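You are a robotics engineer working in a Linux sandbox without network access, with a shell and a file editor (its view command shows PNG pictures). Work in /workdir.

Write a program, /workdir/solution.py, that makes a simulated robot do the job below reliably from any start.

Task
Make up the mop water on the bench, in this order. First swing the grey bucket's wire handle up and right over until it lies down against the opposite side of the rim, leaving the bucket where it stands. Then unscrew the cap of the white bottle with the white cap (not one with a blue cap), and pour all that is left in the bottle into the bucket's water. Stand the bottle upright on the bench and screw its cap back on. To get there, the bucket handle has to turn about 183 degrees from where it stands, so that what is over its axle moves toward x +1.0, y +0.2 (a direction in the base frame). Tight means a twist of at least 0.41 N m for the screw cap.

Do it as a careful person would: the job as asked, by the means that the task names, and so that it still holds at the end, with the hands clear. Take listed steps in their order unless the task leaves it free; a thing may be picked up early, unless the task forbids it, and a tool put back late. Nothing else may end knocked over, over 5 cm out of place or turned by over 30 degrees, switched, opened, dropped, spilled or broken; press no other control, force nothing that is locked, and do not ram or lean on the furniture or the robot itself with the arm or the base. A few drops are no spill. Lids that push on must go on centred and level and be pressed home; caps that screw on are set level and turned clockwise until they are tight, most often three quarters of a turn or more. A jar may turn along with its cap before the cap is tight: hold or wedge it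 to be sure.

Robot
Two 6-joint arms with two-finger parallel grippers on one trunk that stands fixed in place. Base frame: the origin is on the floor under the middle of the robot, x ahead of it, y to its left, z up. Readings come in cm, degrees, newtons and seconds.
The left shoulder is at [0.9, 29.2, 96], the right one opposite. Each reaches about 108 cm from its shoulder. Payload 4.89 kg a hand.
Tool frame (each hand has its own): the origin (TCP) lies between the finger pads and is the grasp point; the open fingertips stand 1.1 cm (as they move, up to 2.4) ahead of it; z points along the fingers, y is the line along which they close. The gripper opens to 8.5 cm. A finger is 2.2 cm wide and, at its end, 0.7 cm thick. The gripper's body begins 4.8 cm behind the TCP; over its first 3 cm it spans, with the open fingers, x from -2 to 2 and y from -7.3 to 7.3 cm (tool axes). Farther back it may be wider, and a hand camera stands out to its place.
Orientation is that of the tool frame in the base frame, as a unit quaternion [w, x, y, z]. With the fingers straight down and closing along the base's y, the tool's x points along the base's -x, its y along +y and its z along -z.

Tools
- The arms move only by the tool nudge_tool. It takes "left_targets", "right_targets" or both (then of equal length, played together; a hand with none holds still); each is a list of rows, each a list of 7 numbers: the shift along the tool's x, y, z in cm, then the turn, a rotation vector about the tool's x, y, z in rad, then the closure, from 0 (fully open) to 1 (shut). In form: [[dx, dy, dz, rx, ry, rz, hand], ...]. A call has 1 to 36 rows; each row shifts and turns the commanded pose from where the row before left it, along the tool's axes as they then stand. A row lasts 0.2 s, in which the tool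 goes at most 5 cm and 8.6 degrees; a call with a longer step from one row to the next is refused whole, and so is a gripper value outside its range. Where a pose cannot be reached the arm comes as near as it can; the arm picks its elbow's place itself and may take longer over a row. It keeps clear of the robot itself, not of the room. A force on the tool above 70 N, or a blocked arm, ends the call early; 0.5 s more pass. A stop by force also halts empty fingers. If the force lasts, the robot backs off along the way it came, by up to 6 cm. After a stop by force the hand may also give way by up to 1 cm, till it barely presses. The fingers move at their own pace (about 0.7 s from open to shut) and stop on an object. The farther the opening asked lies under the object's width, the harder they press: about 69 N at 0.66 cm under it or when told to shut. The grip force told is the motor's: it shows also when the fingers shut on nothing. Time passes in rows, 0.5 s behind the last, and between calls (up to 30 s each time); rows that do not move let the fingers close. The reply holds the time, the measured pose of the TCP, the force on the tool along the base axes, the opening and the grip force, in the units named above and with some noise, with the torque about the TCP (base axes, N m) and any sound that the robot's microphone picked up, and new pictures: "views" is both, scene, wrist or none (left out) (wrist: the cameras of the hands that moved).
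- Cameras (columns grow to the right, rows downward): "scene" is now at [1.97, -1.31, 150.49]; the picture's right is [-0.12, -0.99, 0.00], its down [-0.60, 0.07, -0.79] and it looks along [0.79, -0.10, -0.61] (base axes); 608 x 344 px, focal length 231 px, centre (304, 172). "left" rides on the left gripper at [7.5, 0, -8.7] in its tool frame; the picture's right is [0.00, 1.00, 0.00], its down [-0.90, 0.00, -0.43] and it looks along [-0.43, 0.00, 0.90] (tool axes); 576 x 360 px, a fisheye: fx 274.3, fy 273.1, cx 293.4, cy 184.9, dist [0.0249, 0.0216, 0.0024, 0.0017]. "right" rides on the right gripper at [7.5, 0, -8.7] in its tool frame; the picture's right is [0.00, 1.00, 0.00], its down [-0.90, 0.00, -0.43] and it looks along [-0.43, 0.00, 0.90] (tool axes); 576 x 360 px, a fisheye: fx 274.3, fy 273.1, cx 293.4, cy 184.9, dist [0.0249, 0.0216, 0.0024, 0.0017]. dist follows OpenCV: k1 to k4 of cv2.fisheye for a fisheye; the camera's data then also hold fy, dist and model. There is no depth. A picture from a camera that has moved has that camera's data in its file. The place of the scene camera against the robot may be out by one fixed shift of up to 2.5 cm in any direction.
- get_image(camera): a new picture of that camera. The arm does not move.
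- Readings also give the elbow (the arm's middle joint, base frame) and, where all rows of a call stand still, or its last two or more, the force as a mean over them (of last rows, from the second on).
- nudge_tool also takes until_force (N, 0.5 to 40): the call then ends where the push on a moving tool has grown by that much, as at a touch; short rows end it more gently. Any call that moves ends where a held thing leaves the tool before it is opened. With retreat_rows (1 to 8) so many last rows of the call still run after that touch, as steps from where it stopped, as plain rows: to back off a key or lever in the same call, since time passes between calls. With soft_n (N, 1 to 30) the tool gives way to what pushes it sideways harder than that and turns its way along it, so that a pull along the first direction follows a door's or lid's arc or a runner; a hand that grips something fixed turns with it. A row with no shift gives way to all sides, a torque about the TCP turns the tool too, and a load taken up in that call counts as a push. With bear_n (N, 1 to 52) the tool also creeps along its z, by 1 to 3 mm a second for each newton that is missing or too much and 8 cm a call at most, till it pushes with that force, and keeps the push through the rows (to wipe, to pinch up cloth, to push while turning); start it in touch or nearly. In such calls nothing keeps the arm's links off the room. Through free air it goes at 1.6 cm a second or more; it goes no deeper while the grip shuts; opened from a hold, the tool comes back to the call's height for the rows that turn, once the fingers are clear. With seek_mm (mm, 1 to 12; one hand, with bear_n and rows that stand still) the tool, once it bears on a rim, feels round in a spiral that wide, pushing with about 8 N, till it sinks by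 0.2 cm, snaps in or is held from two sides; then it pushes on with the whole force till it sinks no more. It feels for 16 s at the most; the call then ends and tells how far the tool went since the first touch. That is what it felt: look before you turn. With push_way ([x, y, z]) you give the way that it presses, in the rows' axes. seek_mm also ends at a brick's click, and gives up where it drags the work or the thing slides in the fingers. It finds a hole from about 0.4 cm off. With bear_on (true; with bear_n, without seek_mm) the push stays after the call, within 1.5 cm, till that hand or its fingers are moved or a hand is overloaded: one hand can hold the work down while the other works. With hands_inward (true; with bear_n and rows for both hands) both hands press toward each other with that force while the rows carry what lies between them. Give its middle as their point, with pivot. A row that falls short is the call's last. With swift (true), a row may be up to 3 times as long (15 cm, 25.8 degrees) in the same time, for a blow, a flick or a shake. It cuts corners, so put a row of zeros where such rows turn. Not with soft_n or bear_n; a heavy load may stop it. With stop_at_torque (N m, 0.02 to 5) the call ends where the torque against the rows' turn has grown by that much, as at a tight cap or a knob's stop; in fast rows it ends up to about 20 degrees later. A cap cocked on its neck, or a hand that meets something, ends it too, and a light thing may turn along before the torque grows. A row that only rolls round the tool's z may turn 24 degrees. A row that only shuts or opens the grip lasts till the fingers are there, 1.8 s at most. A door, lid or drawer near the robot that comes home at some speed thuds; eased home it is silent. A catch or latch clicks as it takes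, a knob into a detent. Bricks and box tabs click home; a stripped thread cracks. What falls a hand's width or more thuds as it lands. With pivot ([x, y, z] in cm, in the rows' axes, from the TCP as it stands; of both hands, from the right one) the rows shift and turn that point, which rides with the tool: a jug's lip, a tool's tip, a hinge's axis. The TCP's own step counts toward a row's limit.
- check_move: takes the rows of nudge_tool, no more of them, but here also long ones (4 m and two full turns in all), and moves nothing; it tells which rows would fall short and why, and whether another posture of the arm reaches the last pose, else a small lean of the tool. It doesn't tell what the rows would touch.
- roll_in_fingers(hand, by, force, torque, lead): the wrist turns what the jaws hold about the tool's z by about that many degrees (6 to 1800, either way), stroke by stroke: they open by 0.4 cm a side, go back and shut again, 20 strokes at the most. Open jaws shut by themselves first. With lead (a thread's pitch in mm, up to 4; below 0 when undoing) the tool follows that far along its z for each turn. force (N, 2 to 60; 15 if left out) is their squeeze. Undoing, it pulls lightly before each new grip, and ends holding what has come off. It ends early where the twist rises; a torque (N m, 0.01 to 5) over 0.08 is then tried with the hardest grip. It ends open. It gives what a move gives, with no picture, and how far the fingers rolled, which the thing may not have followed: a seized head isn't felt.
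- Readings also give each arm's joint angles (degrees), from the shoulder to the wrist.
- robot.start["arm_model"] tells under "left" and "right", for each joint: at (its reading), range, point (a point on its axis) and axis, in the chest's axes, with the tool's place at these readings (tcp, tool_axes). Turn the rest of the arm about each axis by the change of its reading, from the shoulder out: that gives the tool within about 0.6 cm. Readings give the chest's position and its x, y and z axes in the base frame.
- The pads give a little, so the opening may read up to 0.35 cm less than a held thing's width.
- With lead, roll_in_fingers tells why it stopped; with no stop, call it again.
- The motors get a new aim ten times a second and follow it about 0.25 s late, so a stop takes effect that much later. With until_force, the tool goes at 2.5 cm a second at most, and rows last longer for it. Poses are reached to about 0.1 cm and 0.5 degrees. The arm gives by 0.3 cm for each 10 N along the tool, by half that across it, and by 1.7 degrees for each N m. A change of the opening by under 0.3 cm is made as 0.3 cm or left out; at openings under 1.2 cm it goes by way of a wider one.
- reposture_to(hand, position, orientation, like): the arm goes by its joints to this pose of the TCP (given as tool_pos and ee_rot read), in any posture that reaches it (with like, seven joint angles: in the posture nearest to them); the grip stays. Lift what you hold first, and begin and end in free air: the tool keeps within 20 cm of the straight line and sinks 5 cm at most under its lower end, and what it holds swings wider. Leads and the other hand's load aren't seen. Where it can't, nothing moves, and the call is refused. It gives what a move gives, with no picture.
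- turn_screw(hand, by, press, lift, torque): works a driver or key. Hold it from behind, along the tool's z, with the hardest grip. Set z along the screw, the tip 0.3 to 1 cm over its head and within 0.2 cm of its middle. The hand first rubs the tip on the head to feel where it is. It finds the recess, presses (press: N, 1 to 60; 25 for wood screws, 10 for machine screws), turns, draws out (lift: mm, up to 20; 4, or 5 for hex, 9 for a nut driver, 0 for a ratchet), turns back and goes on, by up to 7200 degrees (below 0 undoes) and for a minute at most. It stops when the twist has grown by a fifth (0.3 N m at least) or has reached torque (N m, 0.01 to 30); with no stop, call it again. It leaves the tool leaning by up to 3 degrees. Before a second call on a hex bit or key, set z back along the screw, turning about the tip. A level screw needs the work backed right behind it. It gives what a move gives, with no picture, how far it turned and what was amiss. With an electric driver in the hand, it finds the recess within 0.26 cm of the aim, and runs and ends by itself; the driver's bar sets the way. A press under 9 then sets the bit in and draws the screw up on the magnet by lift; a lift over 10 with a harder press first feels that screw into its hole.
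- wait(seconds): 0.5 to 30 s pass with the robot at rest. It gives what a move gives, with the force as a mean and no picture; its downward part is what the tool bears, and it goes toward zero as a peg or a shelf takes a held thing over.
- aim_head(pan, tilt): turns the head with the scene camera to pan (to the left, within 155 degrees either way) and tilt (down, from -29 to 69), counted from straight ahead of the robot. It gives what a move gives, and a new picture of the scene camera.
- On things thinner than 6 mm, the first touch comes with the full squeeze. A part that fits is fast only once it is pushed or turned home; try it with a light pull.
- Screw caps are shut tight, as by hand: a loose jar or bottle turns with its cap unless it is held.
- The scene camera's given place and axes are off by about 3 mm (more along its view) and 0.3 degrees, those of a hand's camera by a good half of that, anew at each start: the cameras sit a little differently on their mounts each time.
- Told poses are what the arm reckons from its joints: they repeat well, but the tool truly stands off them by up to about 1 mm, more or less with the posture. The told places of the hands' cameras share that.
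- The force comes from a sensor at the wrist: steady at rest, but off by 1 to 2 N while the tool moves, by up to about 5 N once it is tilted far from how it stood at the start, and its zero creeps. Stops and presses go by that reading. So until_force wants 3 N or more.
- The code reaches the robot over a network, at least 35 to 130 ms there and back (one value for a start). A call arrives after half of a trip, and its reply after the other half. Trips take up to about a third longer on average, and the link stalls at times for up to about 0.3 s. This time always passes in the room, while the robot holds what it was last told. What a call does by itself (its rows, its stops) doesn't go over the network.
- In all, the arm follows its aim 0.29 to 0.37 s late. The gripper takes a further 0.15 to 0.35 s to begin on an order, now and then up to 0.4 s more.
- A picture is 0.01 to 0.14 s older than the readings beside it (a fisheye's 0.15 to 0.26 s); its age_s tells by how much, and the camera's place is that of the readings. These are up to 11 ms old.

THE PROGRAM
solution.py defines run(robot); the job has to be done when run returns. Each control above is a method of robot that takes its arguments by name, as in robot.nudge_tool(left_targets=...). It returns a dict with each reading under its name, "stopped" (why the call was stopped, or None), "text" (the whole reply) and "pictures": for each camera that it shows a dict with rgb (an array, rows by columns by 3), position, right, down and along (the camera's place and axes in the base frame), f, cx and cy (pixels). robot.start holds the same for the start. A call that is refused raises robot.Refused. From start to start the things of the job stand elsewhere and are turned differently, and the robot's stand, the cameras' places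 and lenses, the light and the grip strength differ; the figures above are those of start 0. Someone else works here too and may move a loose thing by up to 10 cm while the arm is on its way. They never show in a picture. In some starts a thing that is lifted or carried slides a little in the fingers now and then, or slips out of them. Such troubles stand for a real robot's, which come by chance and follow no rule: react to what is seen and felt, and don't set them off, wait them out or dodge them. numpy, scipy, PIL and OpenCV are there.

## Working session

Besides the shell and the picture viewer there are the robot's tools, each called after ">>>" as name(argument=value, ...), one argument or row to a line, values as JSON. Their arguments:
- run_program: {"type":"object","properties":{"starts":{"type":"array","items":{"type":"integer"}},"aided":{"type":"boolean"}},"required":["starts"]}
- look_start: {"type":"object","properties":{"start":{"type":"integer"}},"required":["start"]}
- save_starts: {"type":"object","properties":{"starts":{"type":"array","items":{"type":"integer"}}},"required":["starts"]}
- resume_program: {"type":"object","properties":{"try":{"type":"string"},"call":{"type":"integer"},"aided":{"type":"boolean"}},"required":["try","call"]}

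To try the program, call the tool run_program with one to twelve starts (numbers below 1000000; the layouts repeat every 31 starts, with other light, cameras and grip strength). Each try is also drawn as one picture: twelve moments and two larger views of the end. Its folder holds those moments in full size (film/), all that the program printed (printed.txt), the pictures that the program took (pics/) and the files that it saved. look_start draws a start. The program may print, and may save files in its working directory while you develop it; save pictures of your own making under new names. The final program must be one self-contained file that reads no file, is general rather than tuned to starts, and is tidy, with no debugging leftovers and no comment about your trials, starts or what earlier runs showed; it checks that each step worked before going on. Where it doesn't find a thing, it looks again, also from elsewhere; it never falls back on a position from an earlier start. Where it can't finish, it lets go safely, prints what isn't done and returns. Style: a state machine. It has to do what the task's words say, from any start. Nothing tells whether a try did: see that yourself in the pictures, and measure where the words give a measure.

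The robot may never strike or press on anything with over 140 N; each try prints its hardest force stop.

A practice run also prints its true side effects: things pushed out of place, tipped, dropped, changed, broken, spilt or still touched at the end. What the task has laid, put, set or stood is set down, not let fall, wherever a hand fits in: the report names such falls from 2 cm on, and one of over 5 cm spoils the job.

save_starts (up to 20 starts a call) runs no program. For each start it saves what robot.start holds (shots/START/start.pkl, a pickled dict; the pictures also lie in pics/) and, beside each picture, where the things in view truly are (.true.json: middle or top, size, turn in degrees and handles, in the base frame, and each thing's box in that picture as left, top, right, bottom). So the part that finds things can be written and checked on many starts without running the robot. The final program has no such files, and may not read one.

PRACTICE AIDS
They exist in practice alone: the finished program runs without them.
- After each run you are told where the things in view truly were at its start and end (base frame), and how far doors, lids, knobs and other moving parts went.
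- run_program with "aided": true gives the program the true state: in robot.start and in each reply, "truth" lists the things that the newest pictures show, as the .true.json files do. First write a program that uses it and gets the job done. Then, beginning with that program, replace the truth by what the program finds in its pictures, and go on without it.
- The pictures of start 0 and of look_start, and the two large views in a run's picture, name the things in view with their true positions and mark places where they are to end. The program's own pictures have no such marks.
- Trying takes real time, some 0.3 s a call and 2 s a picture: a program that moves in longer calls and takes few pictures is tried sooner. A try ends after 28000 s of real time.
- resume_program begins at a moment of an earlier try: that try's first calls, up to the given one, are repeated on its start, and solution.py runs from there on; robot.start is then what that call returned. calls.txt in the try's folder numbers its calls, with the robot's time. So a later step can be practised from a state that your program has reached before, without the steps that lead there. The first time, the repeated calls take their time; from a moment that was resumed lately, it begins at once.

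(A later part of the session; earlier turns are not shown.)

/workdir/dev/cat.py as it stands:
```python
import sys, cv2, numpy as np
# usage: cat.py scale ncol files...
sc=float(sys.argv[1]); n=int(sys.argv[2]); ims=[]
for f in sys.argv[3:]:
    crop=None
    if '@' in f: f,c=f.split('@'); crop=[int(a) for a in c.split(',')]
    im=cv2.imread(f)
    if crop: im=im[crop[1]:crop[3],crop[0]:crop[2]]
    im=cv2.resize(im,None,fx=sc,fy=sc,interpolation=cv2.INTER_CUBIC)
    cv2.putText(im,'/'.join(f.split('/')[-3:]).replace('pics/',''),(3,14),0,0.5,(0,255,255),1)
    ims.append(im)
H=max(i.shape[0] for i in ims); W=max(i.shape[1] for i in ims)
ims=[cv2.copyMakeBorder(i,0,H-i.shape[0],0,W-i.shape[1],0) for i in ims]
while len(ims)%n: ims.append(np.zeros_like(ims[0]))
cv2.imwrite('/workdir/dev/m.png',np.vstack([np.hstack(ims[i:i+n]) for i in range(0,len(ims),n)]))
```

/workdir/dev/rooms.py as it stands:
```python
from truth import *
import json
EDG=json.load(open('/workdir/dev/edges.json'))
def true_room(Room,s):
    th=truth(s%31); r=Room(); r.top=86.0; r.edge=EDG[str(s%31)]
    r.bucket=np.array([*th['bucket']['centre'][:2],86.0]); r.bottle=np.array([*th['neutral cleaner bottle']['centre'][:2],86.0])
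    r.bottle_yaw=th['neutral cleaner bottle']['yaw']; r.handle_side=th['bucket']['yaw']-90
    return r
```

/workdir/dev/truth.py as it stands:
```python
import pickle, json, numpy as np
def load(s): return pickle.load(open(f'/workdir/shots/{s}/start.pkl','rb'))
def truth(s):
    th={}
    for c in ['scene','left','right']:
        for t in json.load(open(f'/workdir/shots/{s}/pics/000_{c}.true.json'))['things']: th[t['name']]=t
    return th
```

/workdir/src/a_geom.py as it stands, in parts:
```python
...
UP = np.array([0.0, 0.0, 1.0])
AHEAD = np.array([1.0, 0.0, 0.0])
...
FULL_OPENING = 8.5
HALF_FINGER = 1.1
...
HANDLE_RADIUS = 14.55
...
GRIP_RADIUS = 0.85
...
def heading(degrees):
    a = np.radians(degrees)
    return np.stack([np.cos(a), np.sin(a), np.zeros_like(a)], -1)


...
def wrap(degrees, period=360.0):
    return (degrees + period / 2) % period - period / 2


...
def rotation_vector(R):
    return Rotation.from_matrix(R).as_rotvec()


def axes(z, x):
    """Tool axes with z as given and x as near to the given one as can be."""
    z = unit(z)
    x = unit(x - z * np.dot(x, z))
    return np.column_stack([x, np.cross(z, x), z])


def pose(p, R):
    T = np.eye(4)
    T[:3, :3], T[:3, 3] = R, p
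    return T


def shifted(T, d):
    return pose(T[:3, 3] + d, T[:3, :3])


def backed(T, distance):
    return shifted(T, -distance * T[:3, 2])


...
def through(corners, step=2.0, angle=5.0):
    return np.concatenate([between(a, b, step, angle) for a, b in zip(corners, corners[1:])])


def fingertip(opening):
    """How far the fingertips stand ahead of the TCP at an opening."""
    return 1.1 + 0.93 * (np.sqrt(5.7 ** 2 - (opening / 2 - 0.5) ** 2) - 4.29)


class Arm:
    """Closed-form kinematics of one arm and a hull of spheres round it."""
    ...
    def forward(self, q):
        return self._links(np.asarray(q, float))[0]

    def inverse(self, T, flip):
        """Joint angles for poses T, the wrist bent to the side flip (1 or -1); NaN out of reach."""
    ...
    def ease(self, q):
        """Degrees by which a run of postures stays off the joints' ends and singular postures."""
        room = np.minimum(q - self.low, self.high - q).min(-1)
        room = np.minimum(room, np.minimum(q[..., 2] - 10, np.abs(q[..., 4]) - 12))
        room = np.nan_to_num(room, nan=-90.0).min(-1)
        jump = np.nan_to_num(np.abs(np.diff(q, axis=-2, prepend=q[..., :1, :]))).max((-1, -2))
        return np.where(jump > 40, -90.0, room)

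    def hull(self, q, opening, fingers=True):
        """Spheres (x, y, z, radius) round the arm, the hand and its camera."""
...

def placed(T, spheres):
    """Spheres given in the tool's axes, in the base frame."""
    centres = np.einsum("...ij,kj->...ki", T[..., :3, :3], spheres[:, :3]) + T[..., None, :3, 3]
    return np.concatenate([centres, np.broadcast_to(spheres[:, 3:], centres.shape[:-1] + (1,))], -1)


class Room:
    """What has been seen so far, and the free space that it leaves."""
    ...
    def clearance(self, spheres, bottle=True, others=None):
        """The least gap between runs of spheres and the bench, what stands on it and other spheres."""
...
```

```bash
cd /workdir/dev; python3 - <<'E'
import json
E=json.load(open('edges.json'))
raw="47.5 47.9 47.7 47.6 47.6 47.9 52.5 42.7 52.8 52.4 42.9 47.7 47.9 42.9 47.9 47.8 52.3 52.8 43.4 47.7 42.7 52.7 47.7 48.0 48.1 47.7 42.9 47.9 47.6 52.5 48.0".split()
json.dump({str(i):round((float(v)-2.5)/5)*5+2.4 for i,v in enumerate(raw)},open('edges.json','w'))
E
cat > k3.py <<'E'
exec(open('/workdir/src/a_geom.py').read())
from rooms import *
import itertools,sys
d=load(1)
arms={h:Arm(d,h) for h in ('left','right')}
def fork(room,angle,lean,skew,roll,opening,lift,depth=1.2):
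    u=heading(room.handle_side); a=np.cross(UP,u)
    way=lambda deg:np.cos(np.radians(deg))*u+np.sin(np.radians(deg))*UP
    s=np.radians(skew); n=way(lean+90)
    z=-(np.cos(s)*way(lean)+np.sin(s)*a); y=roll*n
    p=room.axle+HANDLE_RADIUS*way(angle)+((depth-HALF_FINGER*abs(np.sin(s)))/np.cos(s)-fingertip(opening))*z+lift*n
    return pose(p,np.column_stack([np.cross(y,z),y,z]))
np.set_printoptions(linewidth=200,suppress=True)
for s in [0,15]:
  room=true_room(Room,s)
  for h in arms:
    for roll in (1,-1):
      print(s,h,roll)
      for t,lean,w,l in [(-3,45,8.5,3.4),(45,67,2.4,0),(90,90,2.4,0),(135,113,2.4,0),(183,135,8.5,-3.4)]:
        o=''
        for sk in range(-75,76,15):
            T=fork(room,t,lean,sk,roll,w,l)[None]
            q=arms[h].inverse(T,1); e=arms[h].ease(q); c=room.clearance(arms[h].hull(q,w,fingers=False))
            o+='      ---      |' if np.isnan(q).any() else f'{e:4.0f} {c:5.1f} {q[0,5]:4.0f}|'
        print(f'{t:4d}',o)
E
python3 k3.py
```

```text
0 left 1
  -3   14  -2.8  -68|  32  -1.5  -71|  35   0.8  -69|  40   1.2  -65|  48   1.3  -58|  47   1.1  -49|  35   1.3  -35|  28   1.2  -16|  27   1.0    4|  30   0.5   22|  21  -1.5   35|
  45    9   1.3  -62|  26   4.8  -67|  45   8.1  -65|  63   8.8  -61|  72   8.9  -56|  64   8.8  -49|  53   8.9  -40|  45   8.8  -28|  29   8.3  -15|  -5   7.6   -2|      ---      |
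  90    5   4.6  -62|  20   8.4  -69|  35  12.1  -69|  50  14.2  -67|  43  14.4  -63|  27  14.2  -58|  -7  14.4  -53|      ---      |      ---      |      ---      |      ---      |
 135    2   1.3  -65|  16   4.8  -73|  30   8.1  -74|  14   8.8  -73|      ---      |      ---      |      ---      |      ---      |      ---      |      ---      |      ---      |
 183   -1  -2.8  -63|  13  -1.5  -75|  26   0.8  -77|      ---      |      ---      |      ---      |      ---      |      ---      |      ---      |      ---      |      ---      |
0 left -1
  -3   14  -1.5  112|  32   0.5  109|  35   1.0  111|  40   1.2  115|  48   1.3  122|  44   1.1  131|  30   1.3  145|  11   1.2  164|  -1   0.8 -176|  17  -1.5 -158|  21  -2.8 -145|
  45    9   6.5  118|  26   7.6  113|  45   8.3  115|  56   8.8  119|  51   8.9  124|  44   8.8  131|  35   8.9  140|  23   8.8  152|  10   8.1  165|  -5   4.8  178|      ---      |
  90    5  10.9  118|  20  13.0  111|  35  13.7  111|  50  14.2  113|  43  14.4  117|  27  14.2  122|  -7  14.4  127|      ---      |      ---      |      ---      |      ---      |
 135    2   6.5  115|  16   7.6  107|  30   8.3  106|  14   8.8  107|      ---      |      ---      |      ---      |      ---      |      ---      |      ---      |      ---      |
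 183   -1  -1.5  117|  13   0.5  105|  26   1.0  103|      ---      |      ---      |      ---      |      ---      |      ---      |      ---      |      ---      |      ---      |
0 right 1
  -3   20  -2.8 -151|   1  -1.5 -174|  17   0.8  158|  29   1.2  137|  42   1.3  122|  59   1.1  113|  52   1.3  107|  48   1.2  102|  39   1.0   98|  20   0.5   94|   3  -1.5   89|
  45       ---      |   2   4.8  165|  28   8.1  147|  42   8.8  133|  53   8.9  122|  60   8.8  115|  67   8.9  108|  54   8.8  103|  36   8.3   98|  18   7.6   92|   2   6.5   83|
  90       ---      |      ---      |      ---      |      ---      |      ---      |      ---      |  12  14.4  105|  31  14.2  101|  33  13.7   96|  18  13.0   92|   3  10.9   85|
 135       ---      |      ---      |      ---      |      ---      |      ---      |      ---      |      ---      |      ---      |      ---      |  -4   7.6   91|   3   6.5   86|
 183       ---      |      ---      |      ---      |      ---      |      ---      |      ---      |      ---      |      ---      |      ---      |      ---      |   3  -1.5   89|
0 right -1
  -3   20  -1.5   29|  19   0.5    6|  21   1.0  -22|  29   1.2  -43|  42   1.3  -58|  59   1.1  -67|  52   1.3  -73|  48   1.2  -78|  39   0.8  -82|  20  -1.5  -86|   3  -2.8  -91|
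  45       ---      |   2   7.6  -15|  31   8.3  -33|  43   8.8  -47|  55   8.9  -58|  65   8.8  -65|  71   8.9  -72|  54   8.8  -77|  36   8.1  -82|  18   4.8  -88|   2   1.3  -97|
  90       ---      |      ---      |      ---      |      ---      |      ---      |      ---      |  12  14.4  -75|  31  14.2  -79|  33  12.1  -84|  18   8.4  -88|   3   4.6  -95|
 135       ---      |      ---      |      ---      |      ---      |      ---      |      ---      |      ---      |      ---      |      ---      |  -4   4.8  -89|   3   1.3  -94|
 183       ---      |      ---      |      ---      |      ---      |      ---      |      ---      |      ---      |      ---      |      ---      |      ---      |   3  -2.8  -91|
15 left 1
  -3       ---      |      ---      |      ---      |      ---      |      ---      |      ---      |      ---      |      ---      |      ---      |      ---      |  18  -1.5   63|
  45       ---      |      ---      |      ---      |      ---      |      ---      |      ---      |      ---      |      ---      |      ---      |   2   6.5   62|  17   6.5   48|
  90   14   4.6  143|  24   8.4  122|  37  12.1  109|  39  14.2  100|  40  14.4   93|  42  14.3   87|  44  14.4   80|  46  14.2   72|  37  13.7   62|  26  13.0   48|  18  10.9   27|
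 135    8   1.3  167|  19   4.8  136|  31   8.1  117|  46   8.8  104|  63   8.9   94|  65   8.8   85|  58   8.9   76|  42   8.8   63|  29   8.3   47|  21   7.6   26|  19   6.5    1|
 183    3  -2.8 -172|  11  -1.5  142|  23   0.8  117|  40   1.2  103|  37   1.3   94|  34   1.1   85|  32   1.3   75|  31   1.2   61|  18   1.0   39|  12   0.5    7|  14  -1.5  -24|
15 left -1
  -3       ---      |      ---      |      ---      |      ---      |      ---      |      ---      |      ---      |      ---      |      ---      |      ---      |  18  -2.8 -117|
  45       ---      |      ---      |      ---      |      ---      |      ---      |      ---      |      ---      |      ---      |      ---      |   2   4.8 -118|  17   1.3 -132|
  90   14  10.9  -37|  24  13.0  -58|  37  13.7  -71|  39  14.2  -80|  40  14.4  -87|  42  14.3  -93|  44  14.4 -100|  46  14.2 -108|  37  12.1 -118|  26   8.4 -132|  18   4.6 -153|
 135   12   6.5  -13|  19   7.6  -44|  31   8.3  -63|  46   8.8  -76|  63   8.9  -86|  65   8.8  -95|  58   8.9 -104|  42   8.8 -117|  29   8.1 -133|  21   4.8 -154|  -4   1.3 -179|
 183    7  -1.5    8|  11   0.5  -38|  23   1.0  -63|  40   1.2  -77|  37   1.3  -86|  34   1.1  -95|  32   1.3 -105|  31   1.2 -119|  18   0.8 -141|   2  -1.5 -173|  14  -2.8  156|
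15 right 1
  -3    9  -2.8   17|  10  -1.5  -21|  13   0.8  -45|      ---      |      ---      |      ---      |      ---      |      ---      |      ---      |      ---      |      ---      |
  45   15   1.3   -4|  20   4.8  -29|  19   8.1  -42|      ---      |      ---      |      ---      |      ---      |      ---      |      ---      |      ---      |      ---      |
  90   27   4.6  -20|  35   8.4  -33|  46  12.1  -39|  26  14.2  -42|      ---      |      ---      |      ---      |      ---      |      ---      |      ---      |      ---      |
 135   40   1.3  -35|  53   4.8  -40|  66   8.1  -41|  61   8.8  -39|  45   8.9  -35|  21   8.8  -29|      ---      |      ---      |      ---      |      ---      |      ---      |
 183   48  -2.8  -52|  62  -1.5  -54|  67   0.8  -52|  61   1.2  -48|  48   1.3  -39|  38   1.1  -27|  33   1.3  -12|      ---      |      ---      |      ---      |      ---      |
15 right -1
  -3    9  -1.5 -163|  10   0.5  159|  13   1.0  135|      ---      |      ---      |      ---      |      ---      |      ---      |      ---      |      ---      |      ---      |
  45   -1   6.5  176|  20   7.6  151|  19   8.3  138|      ---      |      ---      |      ---      |      ---      |      ---      |      ---      |      ---      |      ---      |
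  90   15  10.9  160|  28  13.0  147|  34  13.7  141|  26  14.2  138|      ---      |      ---      |      ---      |      ---      |      ---      |      ---      |      ---      |
 135   30   6.5  145|  35   7.6  140|  36   8.3  139|  34   8.8  141|  30   8.9  145|  21   8.8  151|      ---      |      ---      |      ---      |      ---      |      ---      |
 183   47  -1.5  128|  49   0.5  126|  47   1.0  128|  43   1.2  132|  34   1.3  141|  22   1.1  153|   7   1.3  168|      ---      |      ---      |      ---      |      ---      |
```

```bash
cd /workdir; python3 - <<'E'
s=open('src/a_geom.py').read()
s=s.replace('''def placed(T, spheres):''','''    def own_gap(self, spheres):
        """The least gap between the hand and the two long links of its own arm."""
        links, hand = spheres[..., :17, None, :], spheres[..., None, 28:, :]
        gaps = np.linalg.norm(links[..., :3] - hand[..., :3], axis=-1) - links[..., 3] - hand[..., 3]
        return np.nan_to_num(gaps, nan=-90.0).min((-1, -2, -3))


def placed(T, spheres):''').replace('''-2)


    def own_gap''','''-2)

    def own_gap''')
open('src/a_geom.py','w').write(s)
E
cat > src/b_motion.py <<'E'


class Trouble(Exception):
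    """A step cannot be carried out."""


class Body:
    """The robot's two hands: their readings, their aims and collision-checked travel."""

    TRUNK = np.array([(0, 0, z, 13) for z in (105, 120, 135, 150)] + [(0, y, 84, 14) for y in range(-42, 43, 14)])

    def __init__(self, robot, room):
        self.robot, self.room, self.reading = robot, room, robot.start
        self.arm = {hand: Arm(robot.start, hand) for hand in ("left", "right")}
        self.aim = {hand: self.pose(hand) for hand in self.arm}
        self.opening = {hand: FULL_OPENING for hand in self.arm}

    def pose(self, hand):
        w, *xyz = self.reading[hand + "_ee_rot"]
        return pose(self.reading[hand + "_tool_pos"], Rotation.from_quat([*xyz, w]).as_matrix())

    def joints(self, hand):
        return np.array(self.reading[hand + "_joint angles"])[Arm.JOINTS]

    def flip(self, hand):
        return np.sign(self.joints(hand)[4])

    def width(self, hand):
        return self.reading[hand + "_grip_width"]

    def force(self, hand):
        return np.array(self.reading[hand + "_force"])

    def torque(self, hand):
        return np.array(self.reading[hand + "_wrist_torque"])

    def picture(self, camera):
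        return self.robot.get_image(camera=camera)["pictures"][camera]

    def rest(self, seconds):
        self.reading = self.robot.wait(seconds=seconds)

    def follow(self, hand, path, openings=None, **options):
        """Take the tool through poses, one row each. Tells why it stopped early, if it did."""
        openings = np.broadcast_to(self.opening[hand] if openings is None else openings, len(path))
        for first in range(0, len(path), 36):
            rows, T = [], self.aim[hand]
            for goal, opening in zip(path[first:first + 36], openings[first:]):
                step = np.linalg.inv(T) @ goal
                rows.append([*step[:3, 3].tolist(), *rotation_vector(step[:3, :3]).tolist(),
                             float(np.clip(1 - opening / FULL_OPENING, 0, 1))])
                T, self.opening[hand] = goal, opening
            self.reading = self.robot.nudge_tool(**{hand + "_targets": rows}, views="none", **options)
            stopped = self.reading["stopped"]
            if "out of reach" in self.reading["text"]:
                stopped = stopped or "out of reach"
            self.aim[hand] = self.pose(hand) if stopped or options.keys() & {"bear_n", "soft_n"} else T
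            if stopped:
                return stopped
        return None

    def move(self, hand, *corners, step=3.0, angle=7.0, **options):
        return self.follow(hand, through([self.aim[hand], *corners], step, angle), **options)

    def grip(self, hand, opening):
        self.follow(hand, [self.aim[hand]], opening)
        return self.width(hand)

    def gap(self, hand, q, load=None, **options):
        """The least room round an arm, with its load, over a run of postures."""
        arm, other = self.arm[hand], "left" if hand == "right" else "right"
        spheres = arm.hull(q, self.width(hand))
        own = arm.own_gap(spheres)
        if load is not None:
            spheres = np.concatenate([spheres, placed(arm.forward(q), load)], -2)
        others = np.concatenate([self.arm[other].hull(self.joints(other), self.width(other)), self.TRUNK])
        return np.minimum(own + 2, self.room.clearance(spheres[..., 3:, :], others=others, **options))

    def travel(self, hand, goal, load=None):
        """Go through free air to a pose: by the joints, over a posture in between where that is needed."""
        arm, q0 = self.arm[hand], self.joints(hand)
        q1 = arm.inverse(goal, self.flip(hand))
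        if arm.ease(q1[None]) < 0:
            raise Trouble("the %s hand cannot reach a pose" % hand)
        wanted = min(4.0, self.gap(hand, np.array([q0, q1]), load) - 0.5)
        s = np.linspace(0, 1, 15)[:, None]
        rng = np.random.default_rng(0)
        vias = [(q0 + q1) / 2 + rng.normal(size=6) * [1, 1, 1, 1, 1, 0] * spread for spread in np.linspace(0, 40, 150)]
        for via in vias:
            q = np.concatenate([q0 + s * (via - q0), via + s[1:] * (q1 - via)])
            fine = arm.ease(q) > min(0, arm.ease(q0[None])) - 1 and (np.sign(q[:, 4]) == self.flip(hand)).all()
            if fine and self.gap(hand, q, load) >= wanted:
                break
        else:
            raise Trouble("the %s hand finds no free way" % hand)
        path = np.concatenate([self._stride(arm, q0, via), self._stride(arm, via, q1)])
        path[-1] = goal
        self.aim[hand] = self.pose(hand) if np.linalg.norm((self.aim[hand] - self.pose(hand))[:3, 3]) > 0.4 else self.aim[hand]
        stopped = self.follow(hand, path)
        if stopped:
            raise Trouble("the %s hand was stopped on its way: %s" % (hand, stopped))

    @staticmethod
    def _stride(arm, q0, q1):
        """Poses a row apart along a straight line of the joints."""
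        T = arm.forward(q0 + np.linspace(0, 1, 21)[:, None] * (q1 - q0))
        shift = np.linalg.norm(np.diff(T[:, :3, 3], axis=0), axis=1).max()
        spin = np.linalg.norm(rotation_vector(T[:-1, :3, :3].transpose(0, 2, 1) @ T[1:, :3, :3]), axis=1).max()
        count = int(np.ceil(20 * max(shift / 3.8, np.degrees(spin) / 7.0, 1e-3)))
        return arm.forward(q0 + np.linspace(0, 1, count + 1)[1:, None] * (q1 - q0))
E
cat > dev/harness.py <<'E'


import pickle as _pickle
np.set_printoptions(precision=2, suppress=True, linewidth=200)


class Spy:
    def __init__(self, robot, verbose=True):
        self._r = robot; self.start = robot.start; self.Refused = robot.Refused; self.n = 0; self.verbose = verbose
        self.truth = {t['name']: t for t in robot.start.get('truth', [])}

    def __getattr__(self, name):
        f = getattr(self._r, name)

        def call(**kw):
            rep = f(**kw); self.n += 1
            for t in rep.get('truth', []) or []: self.truth[t['name']] = t
            hs = [h for h in ('left', 'right') if h + '_targets' in kw or kw.get('hand') == h]
            if name == 'wait': hs = ['left', 'right']
            opts = {k: v for k, v in kw.items() if not k.endswith('targets') and k not in ('views', 'position', 'orientation', 'like')}
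            s = f"   #{self.n} {name} {opts if opts else ''} t={rep.get('t')}"
            for h in hs:
                s += f" {h[0].upper()}x{len(kw.get(h + '_targets', []))} p={rep[h + '_tool_pos']} F={rep[h + '_force']} T={rep[h + '_wrist_torque']} w={rep[h + '_grip_width']} g={rep[h + '_grip_force']} q={[round(a) for a in rep[h + '_joint angles']]}"
            known = ('t:', 'left_', 'right_', 'chest', 'head pan', 'stops so far', 'left joints allow', 'right joints allow')
            extra = [l for l in rep.get('text', '').split('\n') if l and not l.startswith(known)]
            if rep.get('stopped'): s += ' STOP: ' + str(rep['stopped'])
            if extra: s += ' || ' + ' | '.join(e for e in extra if e != rep.get('stopped'))[:600]
            if self.verbose: print(s)
            return rep
        return call


def true_room(robot):
    th = robot.truth; r = Room(); r.top = 86.0
    r.bucket = np.array([*th['bucket']['centre'][:2], 86.0]); r.bottle = np.array([*th['neutral cleaner bottle']['centre'][:2], 86.0])
    r.bottle_yaw = th['neutral cleaner bottle']['yaw']; r.handle_side = th['bucket']['yaw'] - 90
    pic = robot.start['pictures']['right']
    r.edge = 47.4
    return r
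E
cat > dev/e2.py <<'E'
def fork(room,angle,lean,skew,roll,opening,lift,along,depth=1.2):
    u=heading(room.handle_side); a=np.cross(UP,u)
    way=lambda deg:np.cos(np.radians(deg))*u+np.sin(np.radians(deg))*UP
    s=np.radians(skew); n=way(lean+90)
    z=-(np.cos(s)*way(lean)+np.sin(s)*a); y=roll*n
    p=room.axle+HANDLE_RADIUS*way(angle)+along*a+((depth-HALF_FINGER*abs(np.sin(s)))/np.cos(s)-fingertip(opening))*z+lift*n
    return pose(p,np.column_stack([np.cross(y,z),y,z]))
def run(robot):
    robot=Spy(robot); room=true_room(robot); b=Body(robot,room)
    h='left'
    for o in (7,5,3,2.4,1.5,8.5): print(o,b.grip(h,o))
    def P(t,w,l,depth=1.2): return fork(room,t,np.interp(t,[-3,183],[45,135]),-30,1,w,l,-2,depth)
    def see(tag):
        b.picture(h); print(tag,robot.truth['bucket handle']['now'],robot.truth['bucket']['centre'],robot.truth['bucket']['yaw'])
    T0=P(-3,8.5,3.4-0.7)
    b.travel(h,backed(T0,8)); see('before')
    b.move(h,T0,step=1); see('under'); b.picture('scene')
    def swing(t0,t1,sg):
        th=np.linspace(t0,t1,int(abs(t1-t0)/4)+1)
        w=np.interp(th,[20,50,130,160],[8.5,2.4,2.4,8.5])
        b.follow(h,[P(t,wi,sg*(wi/2-GRIP_RADIUS)) for t,wi in zip(th,w)],w)
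    swing(-3,17,1); see('17')
    swing(17,5,1); see('back to 5')
    swing(5,60,1); see('60')
    swing(60,90,0); see('90')
    swing(90,130,-1); see('130')
    swing(130,160,-1); see('160'); b.picture('scene')
    swing(160,187,-1); see('187'); b.picture('scene')
    b.move(h,backed(b.aim[h],8),step=1); see('out')
E
cat > dev/build.sh <<'E'
#!/bin/bash
cd /workdir; cat src/a_geom.py src/b_motion.py $(ls src/c_*.py src/d_*.py 2>/dev/null) dev/harness.py "$@" > solution.py; python3 -m py_compile solution.py
E
chmod +x dev/build.sh; dev/build.sh dev/e2.py
```

```text
(no output)
```

>>> run_program(
  starts=[1],
  aided=true,
)

```text
start 1: the program crashed; ended at 11 s after 7 calls; force stops 0; side effects: none; picture: runs/004_start1/film.png
truly, at the start (base frame, cm): bucket handle middle [66.0, 1.7, 109.8], turned to 93.0 degrees (shut 93.0, open -93.0); neutral cleaner bottle middle [67.4, -20.1, 96.6], turned -167.0 degrees; bucket middle [66.0, 15.0, 99.2], turned 0.0 degrees; screw cap middle [67.4, -20.1, 106.6], turned -167.0 degrees
truly, at the end (base frame, cm): bucket handle middle [66.0, 1.7, 109.8], turned to 93.0 degrees (shut 93.0, open -93.0); neutral cleaner bottle middle [67.4, -20.1, 96.6], turned -167.0 degrees; bucket middle [66.0, 15.0, 99.2], turned 0.0 degrees; screw cap middle [67.4, -20.1, 106.6], turned -167.0 degrees
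truly, parts that move: bucket handle turns from 93 (shut) to -93 (open) degrees: 93 at the start, 93 to 93 on the way, 93 at the end
   #1 nudge_tool  t=1.3 Lx1 p=[33.82, 19.01, 137.6] F=[0.2, 0.0, 0.0] T=[0.01, 0.03, -0.01] w=7.04 g=0.0 q=[18, -10, 0, 62, 52, 90, 18]
7 7.04
   #2 nudge_tool  t=2.8 Lx1 p=[33.82, 19.01, 137.6] F=[0.0, 0.1, 0.2] T=[-0.01, 0.01, -0.01] w=5.04 g=0.0 q=[18, -10, 0, 62, 52, 90, 18]
5 5.04
   #3 nudge_tool  t=4.1 Lx1 p=[33.82, 19.01, 137.6] F=[0.0, 0.0, 0.1] T=[0.0, 0.01, 0.0] w=3.04 g=0.0 q=[18, -10, 0, 62, 52, 90, 18]
3 3.04
   #4 nudge_tool  t=5.2 Lx1 p=[33.82, 19.01, 137.6] F=[0.0, 0.2, 0.1] T=[-0.03, -0.02, -0.01] w=2.44 g=0.1 q=[18, -10, 0, 62, 52, 90, 18]
2.4 2.44
   #5 nudge_tool  t=6.5 Lx1 p=[33.82, 19.01, 137.6] F=[0.0, 0.2, -0.2] T=[-0.02, 0.0, -0.01] w=1.52 g=0.0 q=[18, -10, 0, 62, 52, 90, 18]
1.5 1.52
   #6 nudge_tool  t=8.4 Lx1 p=[33.82, 19.01, 137.6] F=[-0.1, -0.1, 0.2] T=[0.03, -0.02, 0.0] w=8.51 g=0.0 q=[18, -10, 0, 62, 52, 90, 18]
8.5 8.51
   #7 nudge_tool  t=11.1 Lx12 p=[56.73, 4.75, 122.39] F=[0.0, -0.9, -1.6] T=[0.24, -0.08, -0.03] w=8.51 g=0.1 q=[38, 22, 0, 58, 76, 130, 31] || left hand out of reach, approached as far as the arm can: row 10 (row 10: the arm would meet the other arm; short by 2.8 cm and 4.0 degrees)
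Traceback (most recent call last):
  File "solution.py", line 394, in run
    b.travel(h,backed(T0,8)); see('before')
    ~~~~~~~~^^^^^^^^^^^^^^^^
  File "solution.py", line 330, in travel
    raise Trouble("the %s hand was stopped on its way: %s" % (hand, stopped))
<run_path>.Trouble: the left hand was stopped on its way: out of reach
```

```bash
cd /workdir/dev; cat > k4.py <<'E'
exec(open('/workdir/src/a_geom.py').read())
from rooms import *
np.set_printoptions(linewidth=200,suppress=True,precision=1)
d=load(1)
arms={h:Arm(d,h) for h in ('left','right')}
L=arms['left'].hull(np.array([38, 22, 58, 76, 130, 31.]),8.5); R=arms['right'].hull(np.array(d['right_joint angles'])[Arm.JOINTS],8.5)
G=np.linalg.norm(L[:,None,:3]-R[None,:,:3],axis=-1)-L[:,None,3]-R[None,:,3]
i,j=np.unravel_index(G.argmin(),G.shape); print(G.min(),i,j,L[i],R[j],len(L))
for h,s in (('left',1),('right',-1)):
    for p in ([35,45,135],[30,45,135],[35,50,130]):
        T=pose(np.array(p)*[1,s,1],axes(-UP,-AHEAD)); print(arms[h].inverse(T,1))
E
python3 k4.py; cd ..; python3 - <<'E'
s=open('dev/e2.py').read()
s=s.replace("    for o in (7,5,3,2.4,1.5,8.5): print(o,b.grip(h,o))\n","    b.travel('right',pose([35,-45,135],axes(-UP,-AHEAD)))\n")
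open('dev/e2.py','w').write(s)
E
dev/build.sh dev/e2.py
```

```text
0.01693568549869684 21 39 [ 40.7  -2.1 142.2   4.8] [ 36.6  -7.3 142.9   1.8] 43
[-33.3 -21.3  74.2  53.   90.  -33.3]
[-40.8 -27.5  76.9  49.4  90.  -40.8]
[-41.9 -23.8  84.3  60.5  90.  -41.9]
[-33.3 -21.3  74.3  53.   90.  -33.3]
[-40.8 -27.5  76.9  49.4  90.  -40.8]
[-41.9 -23.9  84.3  60.5  90.  -41.9]
```

>>> run_program(
  starts=[1],
  aided=true,
)

```text
start 1: the program ran to its end; ended at 28 s after 24 calls; force stops 0; side effects: none; picture: runs/005_start1/film.png
truly, at the start (base frame, cm): bucket handle middle [66.0, 1.7, 109.8], turned to 93.0 degrees (shut 93.0, open -93.0); neutral cleaner bottle middle [67.4, -20.1, 96.6], turned -167.0 degrees; bucket middle [66.0, 15.0, 99.2], turned 0.0 degrees; screw cap middle [67.4, -20.1, 106.6], turned -167.0 degrees
truly, at the end (base frame, cm): bucket handle middle [66.1, 28.2, 109.8], turned to -93.0 degrees (shut 93.0, open -93.0); neutral cleaner bottle middle [67.4, -20.1, 96.6], turned -167.0 degrees; bucket middle [66.1, 15.0, 99.2], turned 0.0 degrees; high absorbency mop pad middle [90.0, 37.0, 87.1], its own corners [[82.3, 56.7, 87.1], [83.7, 16.8, 87.1], [97.7, 17.3, 87.1], [96.3, 57.2, 87.1]], 100% lying open
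truly, parts that move: bucket handle turns from 93 (shut) to -93 (open) degrees: 93 at the start, -93 to 93 on the way, -93 at the end; brush drawer slides from 0 (shut) to 400 (open) mm: 0 at the start, 0 to 0 on the way, 0 at the end
04] F=[0.3, 0.3, 0.0] T=[-0.06, 0.03, 0.0] w=8.51 g=0.0 q=[-33, -21, 0, 74, 53, 90, -33]
   #2 nudge_tool  t=6.0 Lx12 p=[59.83, -2.77, 116.72] F=[-0.5, -1.9, -2.6] T=[0.42, -0.26, 0.01] w=8.51 g=0.0 q=[44, 32, 0, 57, 82, 142, 35]
   #3 get_image {'camera': 'left'} t=None || taken
before 93.0 [66.0, 15.0, 99.2] 0.0
   #4 nudge_tool  t=8.4 Lx8 p=[63.8, 2.13, 111.87] F=[-0.1, -1.7, -1.9] T=[0.34, -0.18, 0.01] w=8.51 g=0.1 q=[39, 30, 0, 69, 99, 142, 26]
   #5 get_image {'camera': 'left'} t=None || taken
under 93.0 [66.0, 15.0, 99.2] 0.0
   #6 get_image {'camera': 'scene'} t=None || taken
   #7 nudge_tool  t=10.5 Lx6 p=[63.83, 3.61, 116.96] F=[-0.8, -4.0, -2.0] T=[0.26, -0.25, -0.08] w=8.51 g=0.1 q=[36, 25, 0, 68, 101, 134, 23]
   #8 get_image {'camera': 'left'} t=None || taken
17 72.8 [66.0, 15.0, 99.2] 0.0
   #9 nudge_tool  t=12.0 Lx4 p=[63.79, 2.81, 114.19] F=[-0.3, -2.3, -2.5] T=[0.3, -0.24, -0.07] w=8.51 g=0.2 q=[38, 28, 0, 69, 100, 139, 25]
   #10 get_image {'camera': 'left'} t=None || taken
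back to 5 84.9 [66.0, 15.0, 99.2] 0.0
   #11 nudge_tool  t=15.6 Lx14 p=[63.18, 7.68, 124.61] F=[-0.7, -1.6, -0.4] T=[0.21, -0.14, 0.01] w=2.39 g=0.3 q=[28, 14, 0, 71, 106, 116, 19]
   #12 get_image {'camera': 'left'} t=None || taken
60 29.7 [66.0, 15.1, 99.2] 0.0
   #13 nudge_tool  t=18.0 Lx8 p=[63.16, 14.91, 126.46] F=[-0.5, -1.0, -0.1] T=[0.15, -0.08, -0.01] w=2.39 g=0.0 q=[16, 4, 0, 80, 113, 98, 14]
   #14 get_image {'camera': 'left'} t=None || taken
90 1.2 [66.0, 15.1, 99.2] 0.0
   #15 nudge_tool  t=20.9 Lx11 p=[63.18, 24.44, 123.14] F=[-0.6, -1.3, 1.3] T=[0.25, 0.04, 0.1] w=2.39 g=0.1 q=[-4, -5, 0, 95, 121, 72, 7]
   #16 get_image {'camera': 'left'} t=None || taken
130 -39.1 [66.0, 15.1, 99.2] 0.0
   #17 nudge_tool  t=23.3 Lx8 p=[63.79, 26.09, 117.64] F=[0.0, 1.4, 1.8] T=[0.29, 0.17, 0.04] w=8.51 g=1.1 q=[-12, -4, 0, 106, 130, 55, 7]
   #18 get_image {'camera': 'left'} t=None || taken
160 -70.0 [66.1, 15.0, 99.2] 0.0
   #19 get_image {'camera': 'scene'} t=None || taken
   #20 nudge_tool  t=25.6 Lx7 p=[63.75, 27.17, 111.36] F=[0.6, -1.2, 1.7] T=[0.25, 0.13, 0.05] w=8.51 g=0.1 q=[-17, -1, 0, 116, 142, 43, 7]
   #21 get_image {'camera': 'left'} t=None || taken
187 -93.0 [66.1, 15.0, 99.2] 0.0
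   #22 get_image {'camera': 'scene'} t=None || taken
   #23 nudge_tool  t=28.0 Lx8 p=[59.8, 32.1, 116.22] F=[0.7, -1.2, 1.2] T=[0.26, 0.14, 0.01] w=8.51 g=0.1 q=[-25, -11, 0, 115, 122, 40, -4]
   #24 get_image {'camera': 'left'} t=None || taken
out -93.0 [66.1, 15.0, 99.2] 0.0
```

```bash
cd /workdir; ls runs/005_start1/pics/*.png | tr '\n' ' '; P=runs/005_start1/pics; python3 dev/cat.py 1 3 $(ls $P/*_left.png | tail -n +2) $(ls $P/*_scene.png | tail -n 2)
```

```text
runs/005_start1/pics/000_left.png runs/005_start1/pics/000_right.png runs/005_start1/pics/000_scene.png runs/005_start1/pics/004_left.png runs/005_start1/pics/006_left.png runs/005_start1/pics/007_scene.png runs/005_start1/pics/009_left.png runs/005_start1/pics/011_left.png runs/005_start1/pics/014_left.png runs/005_start1/pics/016_left.png runs/005_start1/pics/019_left.png runs/005_start1/pics/021_left.png runs/005_start1/pics/022_scene.png runs/005_start1/pics/024_left.png runs/005_start1/pics/025_scene.png runs/005_start1/pics/027_left.png 
```

View /workdir/dev/m.png

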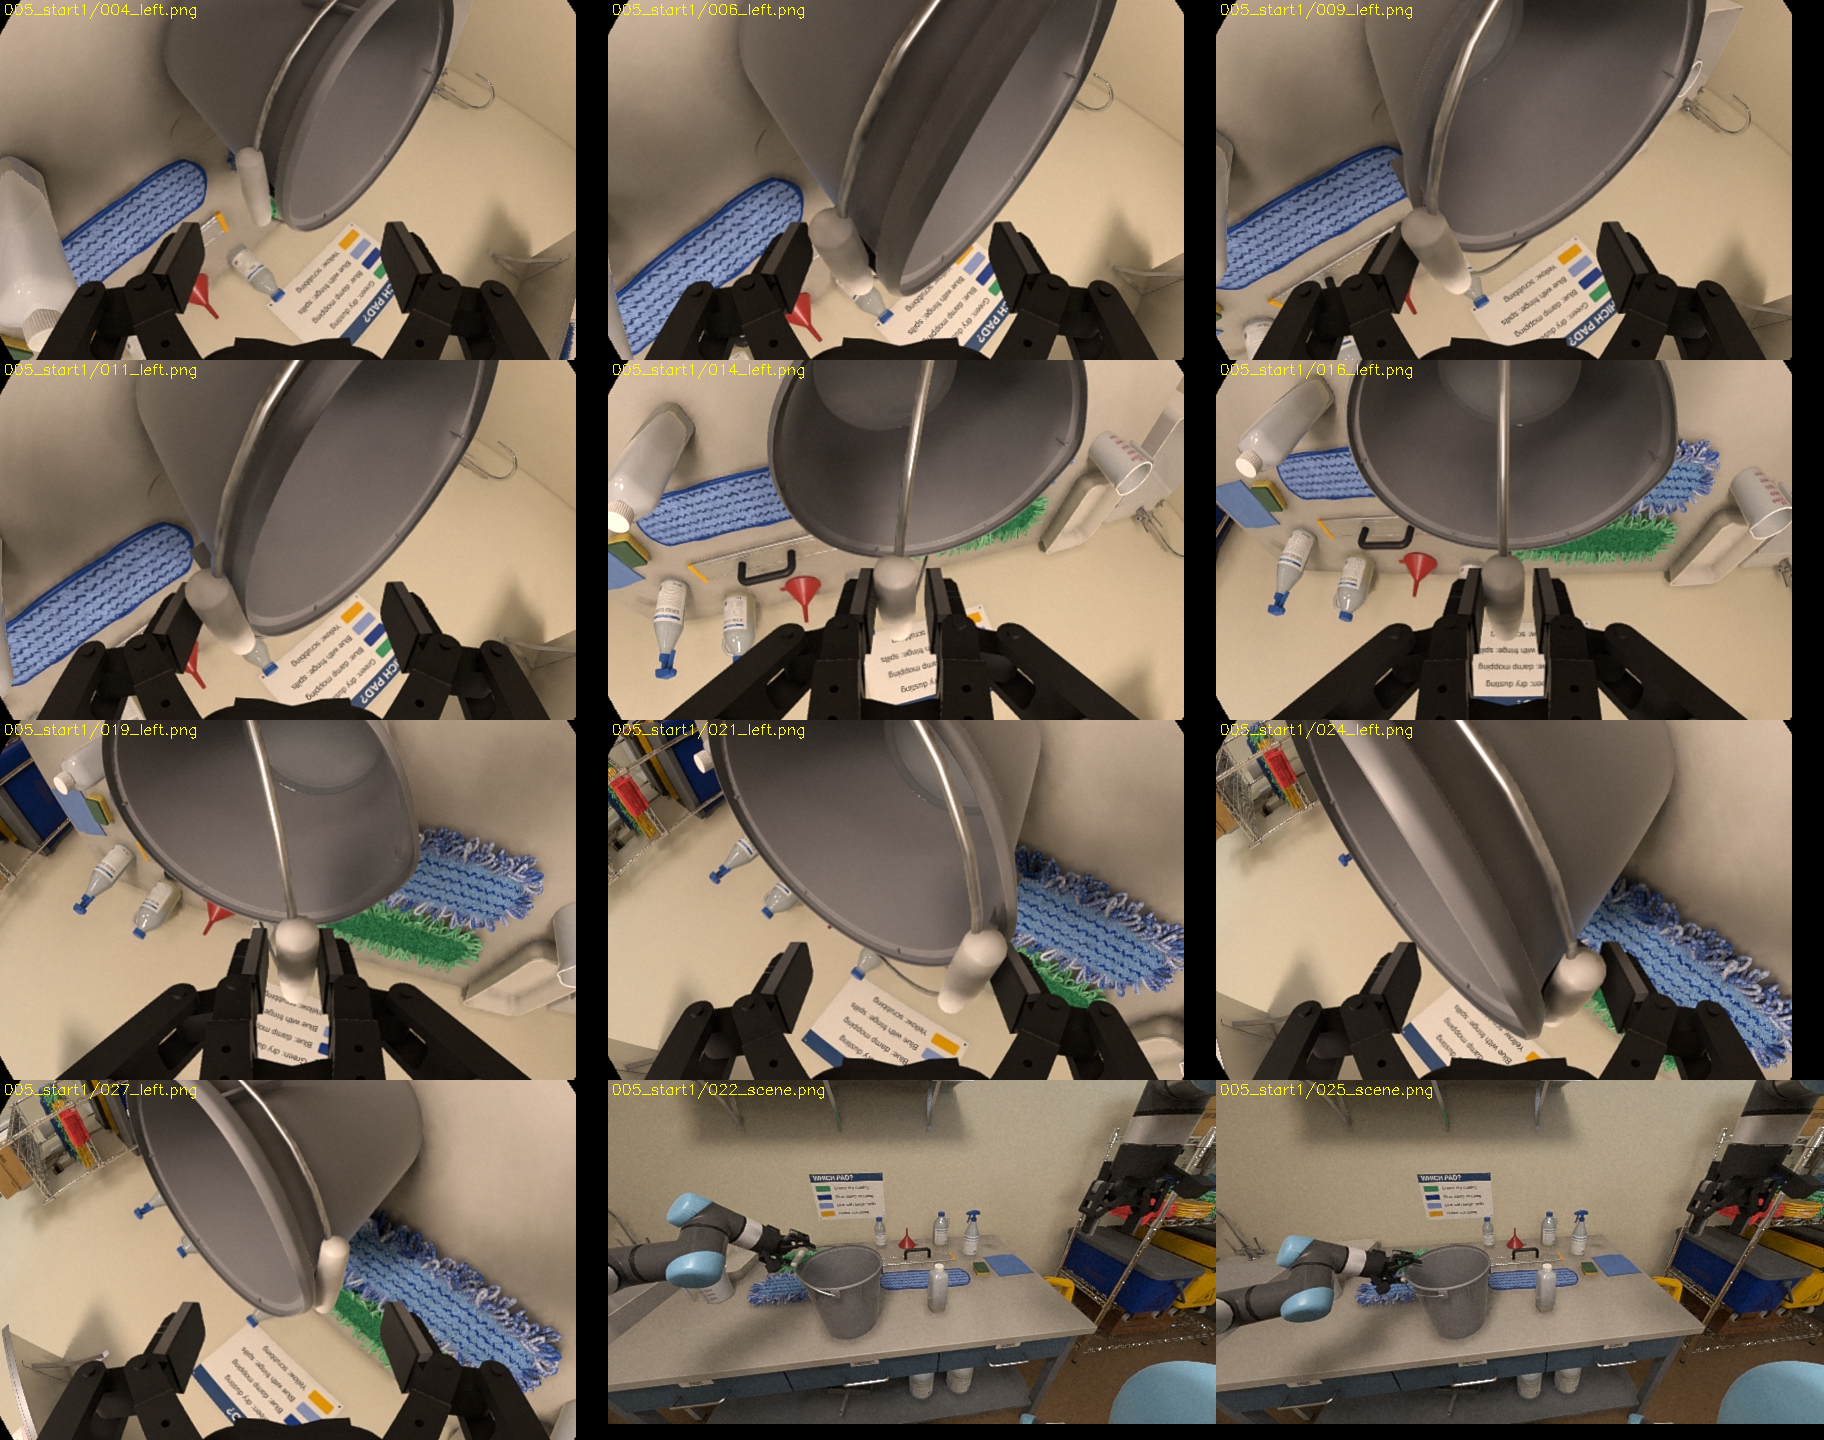

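```bash
cd /workdir; cat > dev/e3.py <<'E'
def hold(foot,head,height=11.0):
    return pose(foot+height*UP,axes(heading(head),UP))
def repost(b,h,T,flip):
    q=b.arm[h].inverse(T,flip); print('like',q)
    x,y,z,w=Rotation.from_matrix(T[:3,:3]).as_quat()
    b.reading=b.robot.reposture_to(hand=h,position=T[:3,3].tolist(),orientation=[w,x,y,z],like=np.insert(q,2,0).tolist())
    b.aim[h]=b.pose(h)
def run(robot):
    robot=Spy(robot); room=true_room(robot); b=Body(robot,room)
    def see(tag,*cams):
        for c in cams: b.picture(c)
        o=robot.truth['neutral cleaner bottle']; c=robot.truth.get('screw cap',{})
        print(tag,o['centre'],o['yaw'],o['tilt'],'cap',c.get('centre'),c.get('yaw'),c.get('tilt'), {k:v for k,v in o.items() if k not in('name','centre','yaw','tilt','size','foot_top_z')})
    b.travel('left',pose([35,45,135],axes(-UP,-AHEAD)))
    repost(b,'right',pose([45,-25,135],axes(np.array([1,0.2,-0.6]),UP)),-1)
    see('flipped','right','scene')
    head=wrap(room.bottle_yaw-20,90)+20
    z=heading(head)
    b.travel('right',pose(room.bottle+28*UP-8*z,axes(z-0.8*UP,UP))); see('above','right')
    G=hold(room.bottle,head)
    b.travel('right',backed(G,14)); see('pre','right')
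    b.move('right',backed(G,6),step=2); see('near','right')
    b.move('right',G,step=1.5); see('around','right')
    b.grip('right',0); b.rest(1); see('held','right')
    b.move('right',shifted(G,3*UP),step=1); b.rest(1); see('lifted','right')
    spot=np.array([56,-16,86.]); W=hold(spot,30)
    b.move('right',shifted(W,3*UP),step=2)
    b.move('right',shifted(W,-0.5*UP),step=0.3,until_force=4); b.rest(1)
    b.grip('right',7.6); b.move('right',W); b.grip('right',0); b.rest(1); see('set','right','scene')
    cap=np.array(robot.truth['neutral cleaner bottle']['centre']); cap[2]=107.5
    D=pose(cap+0.6*UP,axes(-UP,-heading(-45)))
    b.grip('left',5.5)
    b.travel('left',shifted(D,8*UP)); see('over cap','left','right','scene')
    b.move('left',D,step=1); see('round cap','left','right')
    b.grip('left',0); b.rest(1); see('cap held','left')
    b.reading=robot.roll_in_fingers(hand='left',by=-720,force=50,lead=-3); print(b.reading['text'])
    b.aim['left']=b.pose('left'); see('rolled','left','right','scene')
E
dev/build.sh dev/e3.py
```

```text
(no output)
```

>>> run_program(
  starts=[1],
  aided=true,
)

```text
start 1: the program ran to its end; ended at 82 s after 42 calls; force stops 0; side effects: flask neutral is still touched; flask neutral/cap is still touched; picture: runs/006_start1/film.png
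truly, at the start (base frame, cm): bucket handle middle [66.0, 1.7, 109.8], turned to 93.0 degrees (shut 93.0, open -93.0); neutral cleaner bottle middle [67.4, -20.1, 96.6], turned -167.0 degrees; bucket middle [66.0, 15.0, 99.2], turned 0.0 degrees; screw cap middle [67.4, -20.1, 106.6], turned -167.0 degrees
truly, at the end (base frame, cm): bucket handle middle [66.0, 1.7, 109.8], turned to 93.0 degrees (shut 93.0, open -93.0); neutral cleaner bottle middle [56.0, -16.0, 96.6], turned -150.0 degrees; bucket middle [66.0, 15.0, 99.2], turned 0.0 degrees; pad bench top top [92.3, 10.0, 86.0], turned -90.0 degrees; screw cap middle [56.1, -15.9, 107.4], turned -164.0 degrees; damp mop pad middle [88.0, -19.0, 86.5], its own corners [[81.9, 0.9, 86.5], [80.6, -38.4, 86.5], [94.1, -38.9, 86.5], [95.4, 0.4, 86.5]], 100% lying open; brush drawer middle [69.0, 10.0, 71.9], slid to 0.0 (shut 0.0, open 40.0); glove drawer middle [69.0, -45.7, 71.9], slid to 0.0 (shut 0.0, open 40.0)
truly, parts that move: bucket handle turns from 93 (shut) to -93 (open) degrees: 93 at the start, 93 to 93 on the way, 93 at the end; glove drawer slides from 0 (shut) to 400 (open) mm: 0 at the start, 0 to 0 on the way, 0 at the end; brush drawer slides from 0 (shut) to 400 (open) mm: 0 at the start, 0 to 0 on the way, 0 at the end
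=0.1 q=[39, 42, 0, 30, 71, 90, -6]
   #30 get_image {'camera': 'left'} t=None || taken
   #31 get_image {'camera': 'right'} t=None || taken
   #32 get_image {'camera': 'scene'} t=None || taken
over cap [56.0, -15.9, 96.6] -150.0 0 cap [56.0, -15.9, 106.6] -150.0 0 {}
   #33 nudge_tool  t=44.1 Lx8 p=[55.91, -15.91, 108.1] F=[0.6, 0.0, 0.4] T=[0.02, 0.06, 0.02] w=5.52 g=0.1 q=[39, 38, 0, 48, 86, 90, -6]
   #34 get_image {'camera': 'left'} t=None || taken
   #35 get_image {'camera': 'right'} t=None || taken
round cap [56.0, -15.9, 96.6] -150.0 0 cap [56.0, -15.9, 106.6] -150.0 0 {}
   #36 nudge_tool  t=46.0 Lx1 p=[55.92, -15.89, 108.13] F=[1.7, 0.8, 1.0] T=[0.08, 0.05, 0.03] w=3.36 g=60.4 q=[39, 38, 0, 48, 86, 90, -6]
   #37 wait {'seconds': 1} t=47.5 Lx0 p=[55.92, -15.89, 108.13] F=[1.6, 1.0, 1.0] T=[0.07, 0.03, 0.03] w=3.36 g=60.8 q=[39, 38, 0, 48, 86, 90, -6] Rx0 p=[55.88, -16.01, 97.06] F=[0.7, 4.0, -2.3] T=[0.33, -0.44, -0.53] w=6.72 g=60.6 q=[1, 7, 0, 135, 52, -61, 0]
   #38 get_image {'camera': 'left'} t=None || taken
cap held [56.0, -15.9, 96.6] -150.0 0 cap [56.0, -15.9, 106.6] -150.0 0 {}
   #39 roll_in_fingers {'hand': 'left', 'by': -720, 'force': 50, 'lead': -3} t=81.4 Lx0 p=[56.05, -15.96, 108.96] F=[0.7, 0.1, -0.3] T=[0.02, 0.07, -0.04] w=3.36 g=60.3 q=[39, 38, 0, 46, 85, 90, 157] STOP: it has come off its thread and is still held || fingers rolled: -341.0 | strokes: 4 | stopped: it has come off its thread and is still held
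t: 81.4
left_tool_pos: [56.05, -15.96, 108.96]
left_ee_rot: [0.0, 0.856, -0.516, 0.001]
left_force: [0.7, 0.1, -0.3]
left_wrist_torque: [0.02, 0.07, -0.04]
left_grip_width: 3.36
left_grip_force: 60.3
left_joint angles: [39.1, 38.3, 0.0, 46.2, 84.6, 90.1, 156.9]
left_elbow: [26.0, 24.8, 129.41]
right_tool_pos: [55.94, -16.01, 97.04]
right_ee_rot: [-0.182, 0.683, 0.183, 0.683]
right_force: [1.4, 4.9, -2.6]
right_wrist_torque: [0.23, -0.44, -0.56]
right_grip_width: 6.72
right_grip_force: 59.7
right_joint angles: [1.0, 7.2, 0.0, 135.3, 52.4, -61.2, -0.2]
right_elbow: [11.29, -41.18, 138.2]
chest position: [0.01, -0.01, 96.0]
chest axes: [[1.0, 0.0, 0.0], [0.0, 1.0, 0.0], [0.0, 0.0, 1.0]]
head pan, tilt: [-7.5, 29.5]
fingers rolled: -341.0
strokes: 4
stopped: it has come off its thread and is still held
   #40 get_image {'camera': 'left'} t=None || taken
   #41 get_image {'camera': 'right'} t=None || taken
   #42 get_image {'camera': 'scene'} t=None || taken
rolled [56.0, -16.0, 96.6] -150.0 0 cap [56.1, -15.9, 107.4] -164.0 0 {}
```

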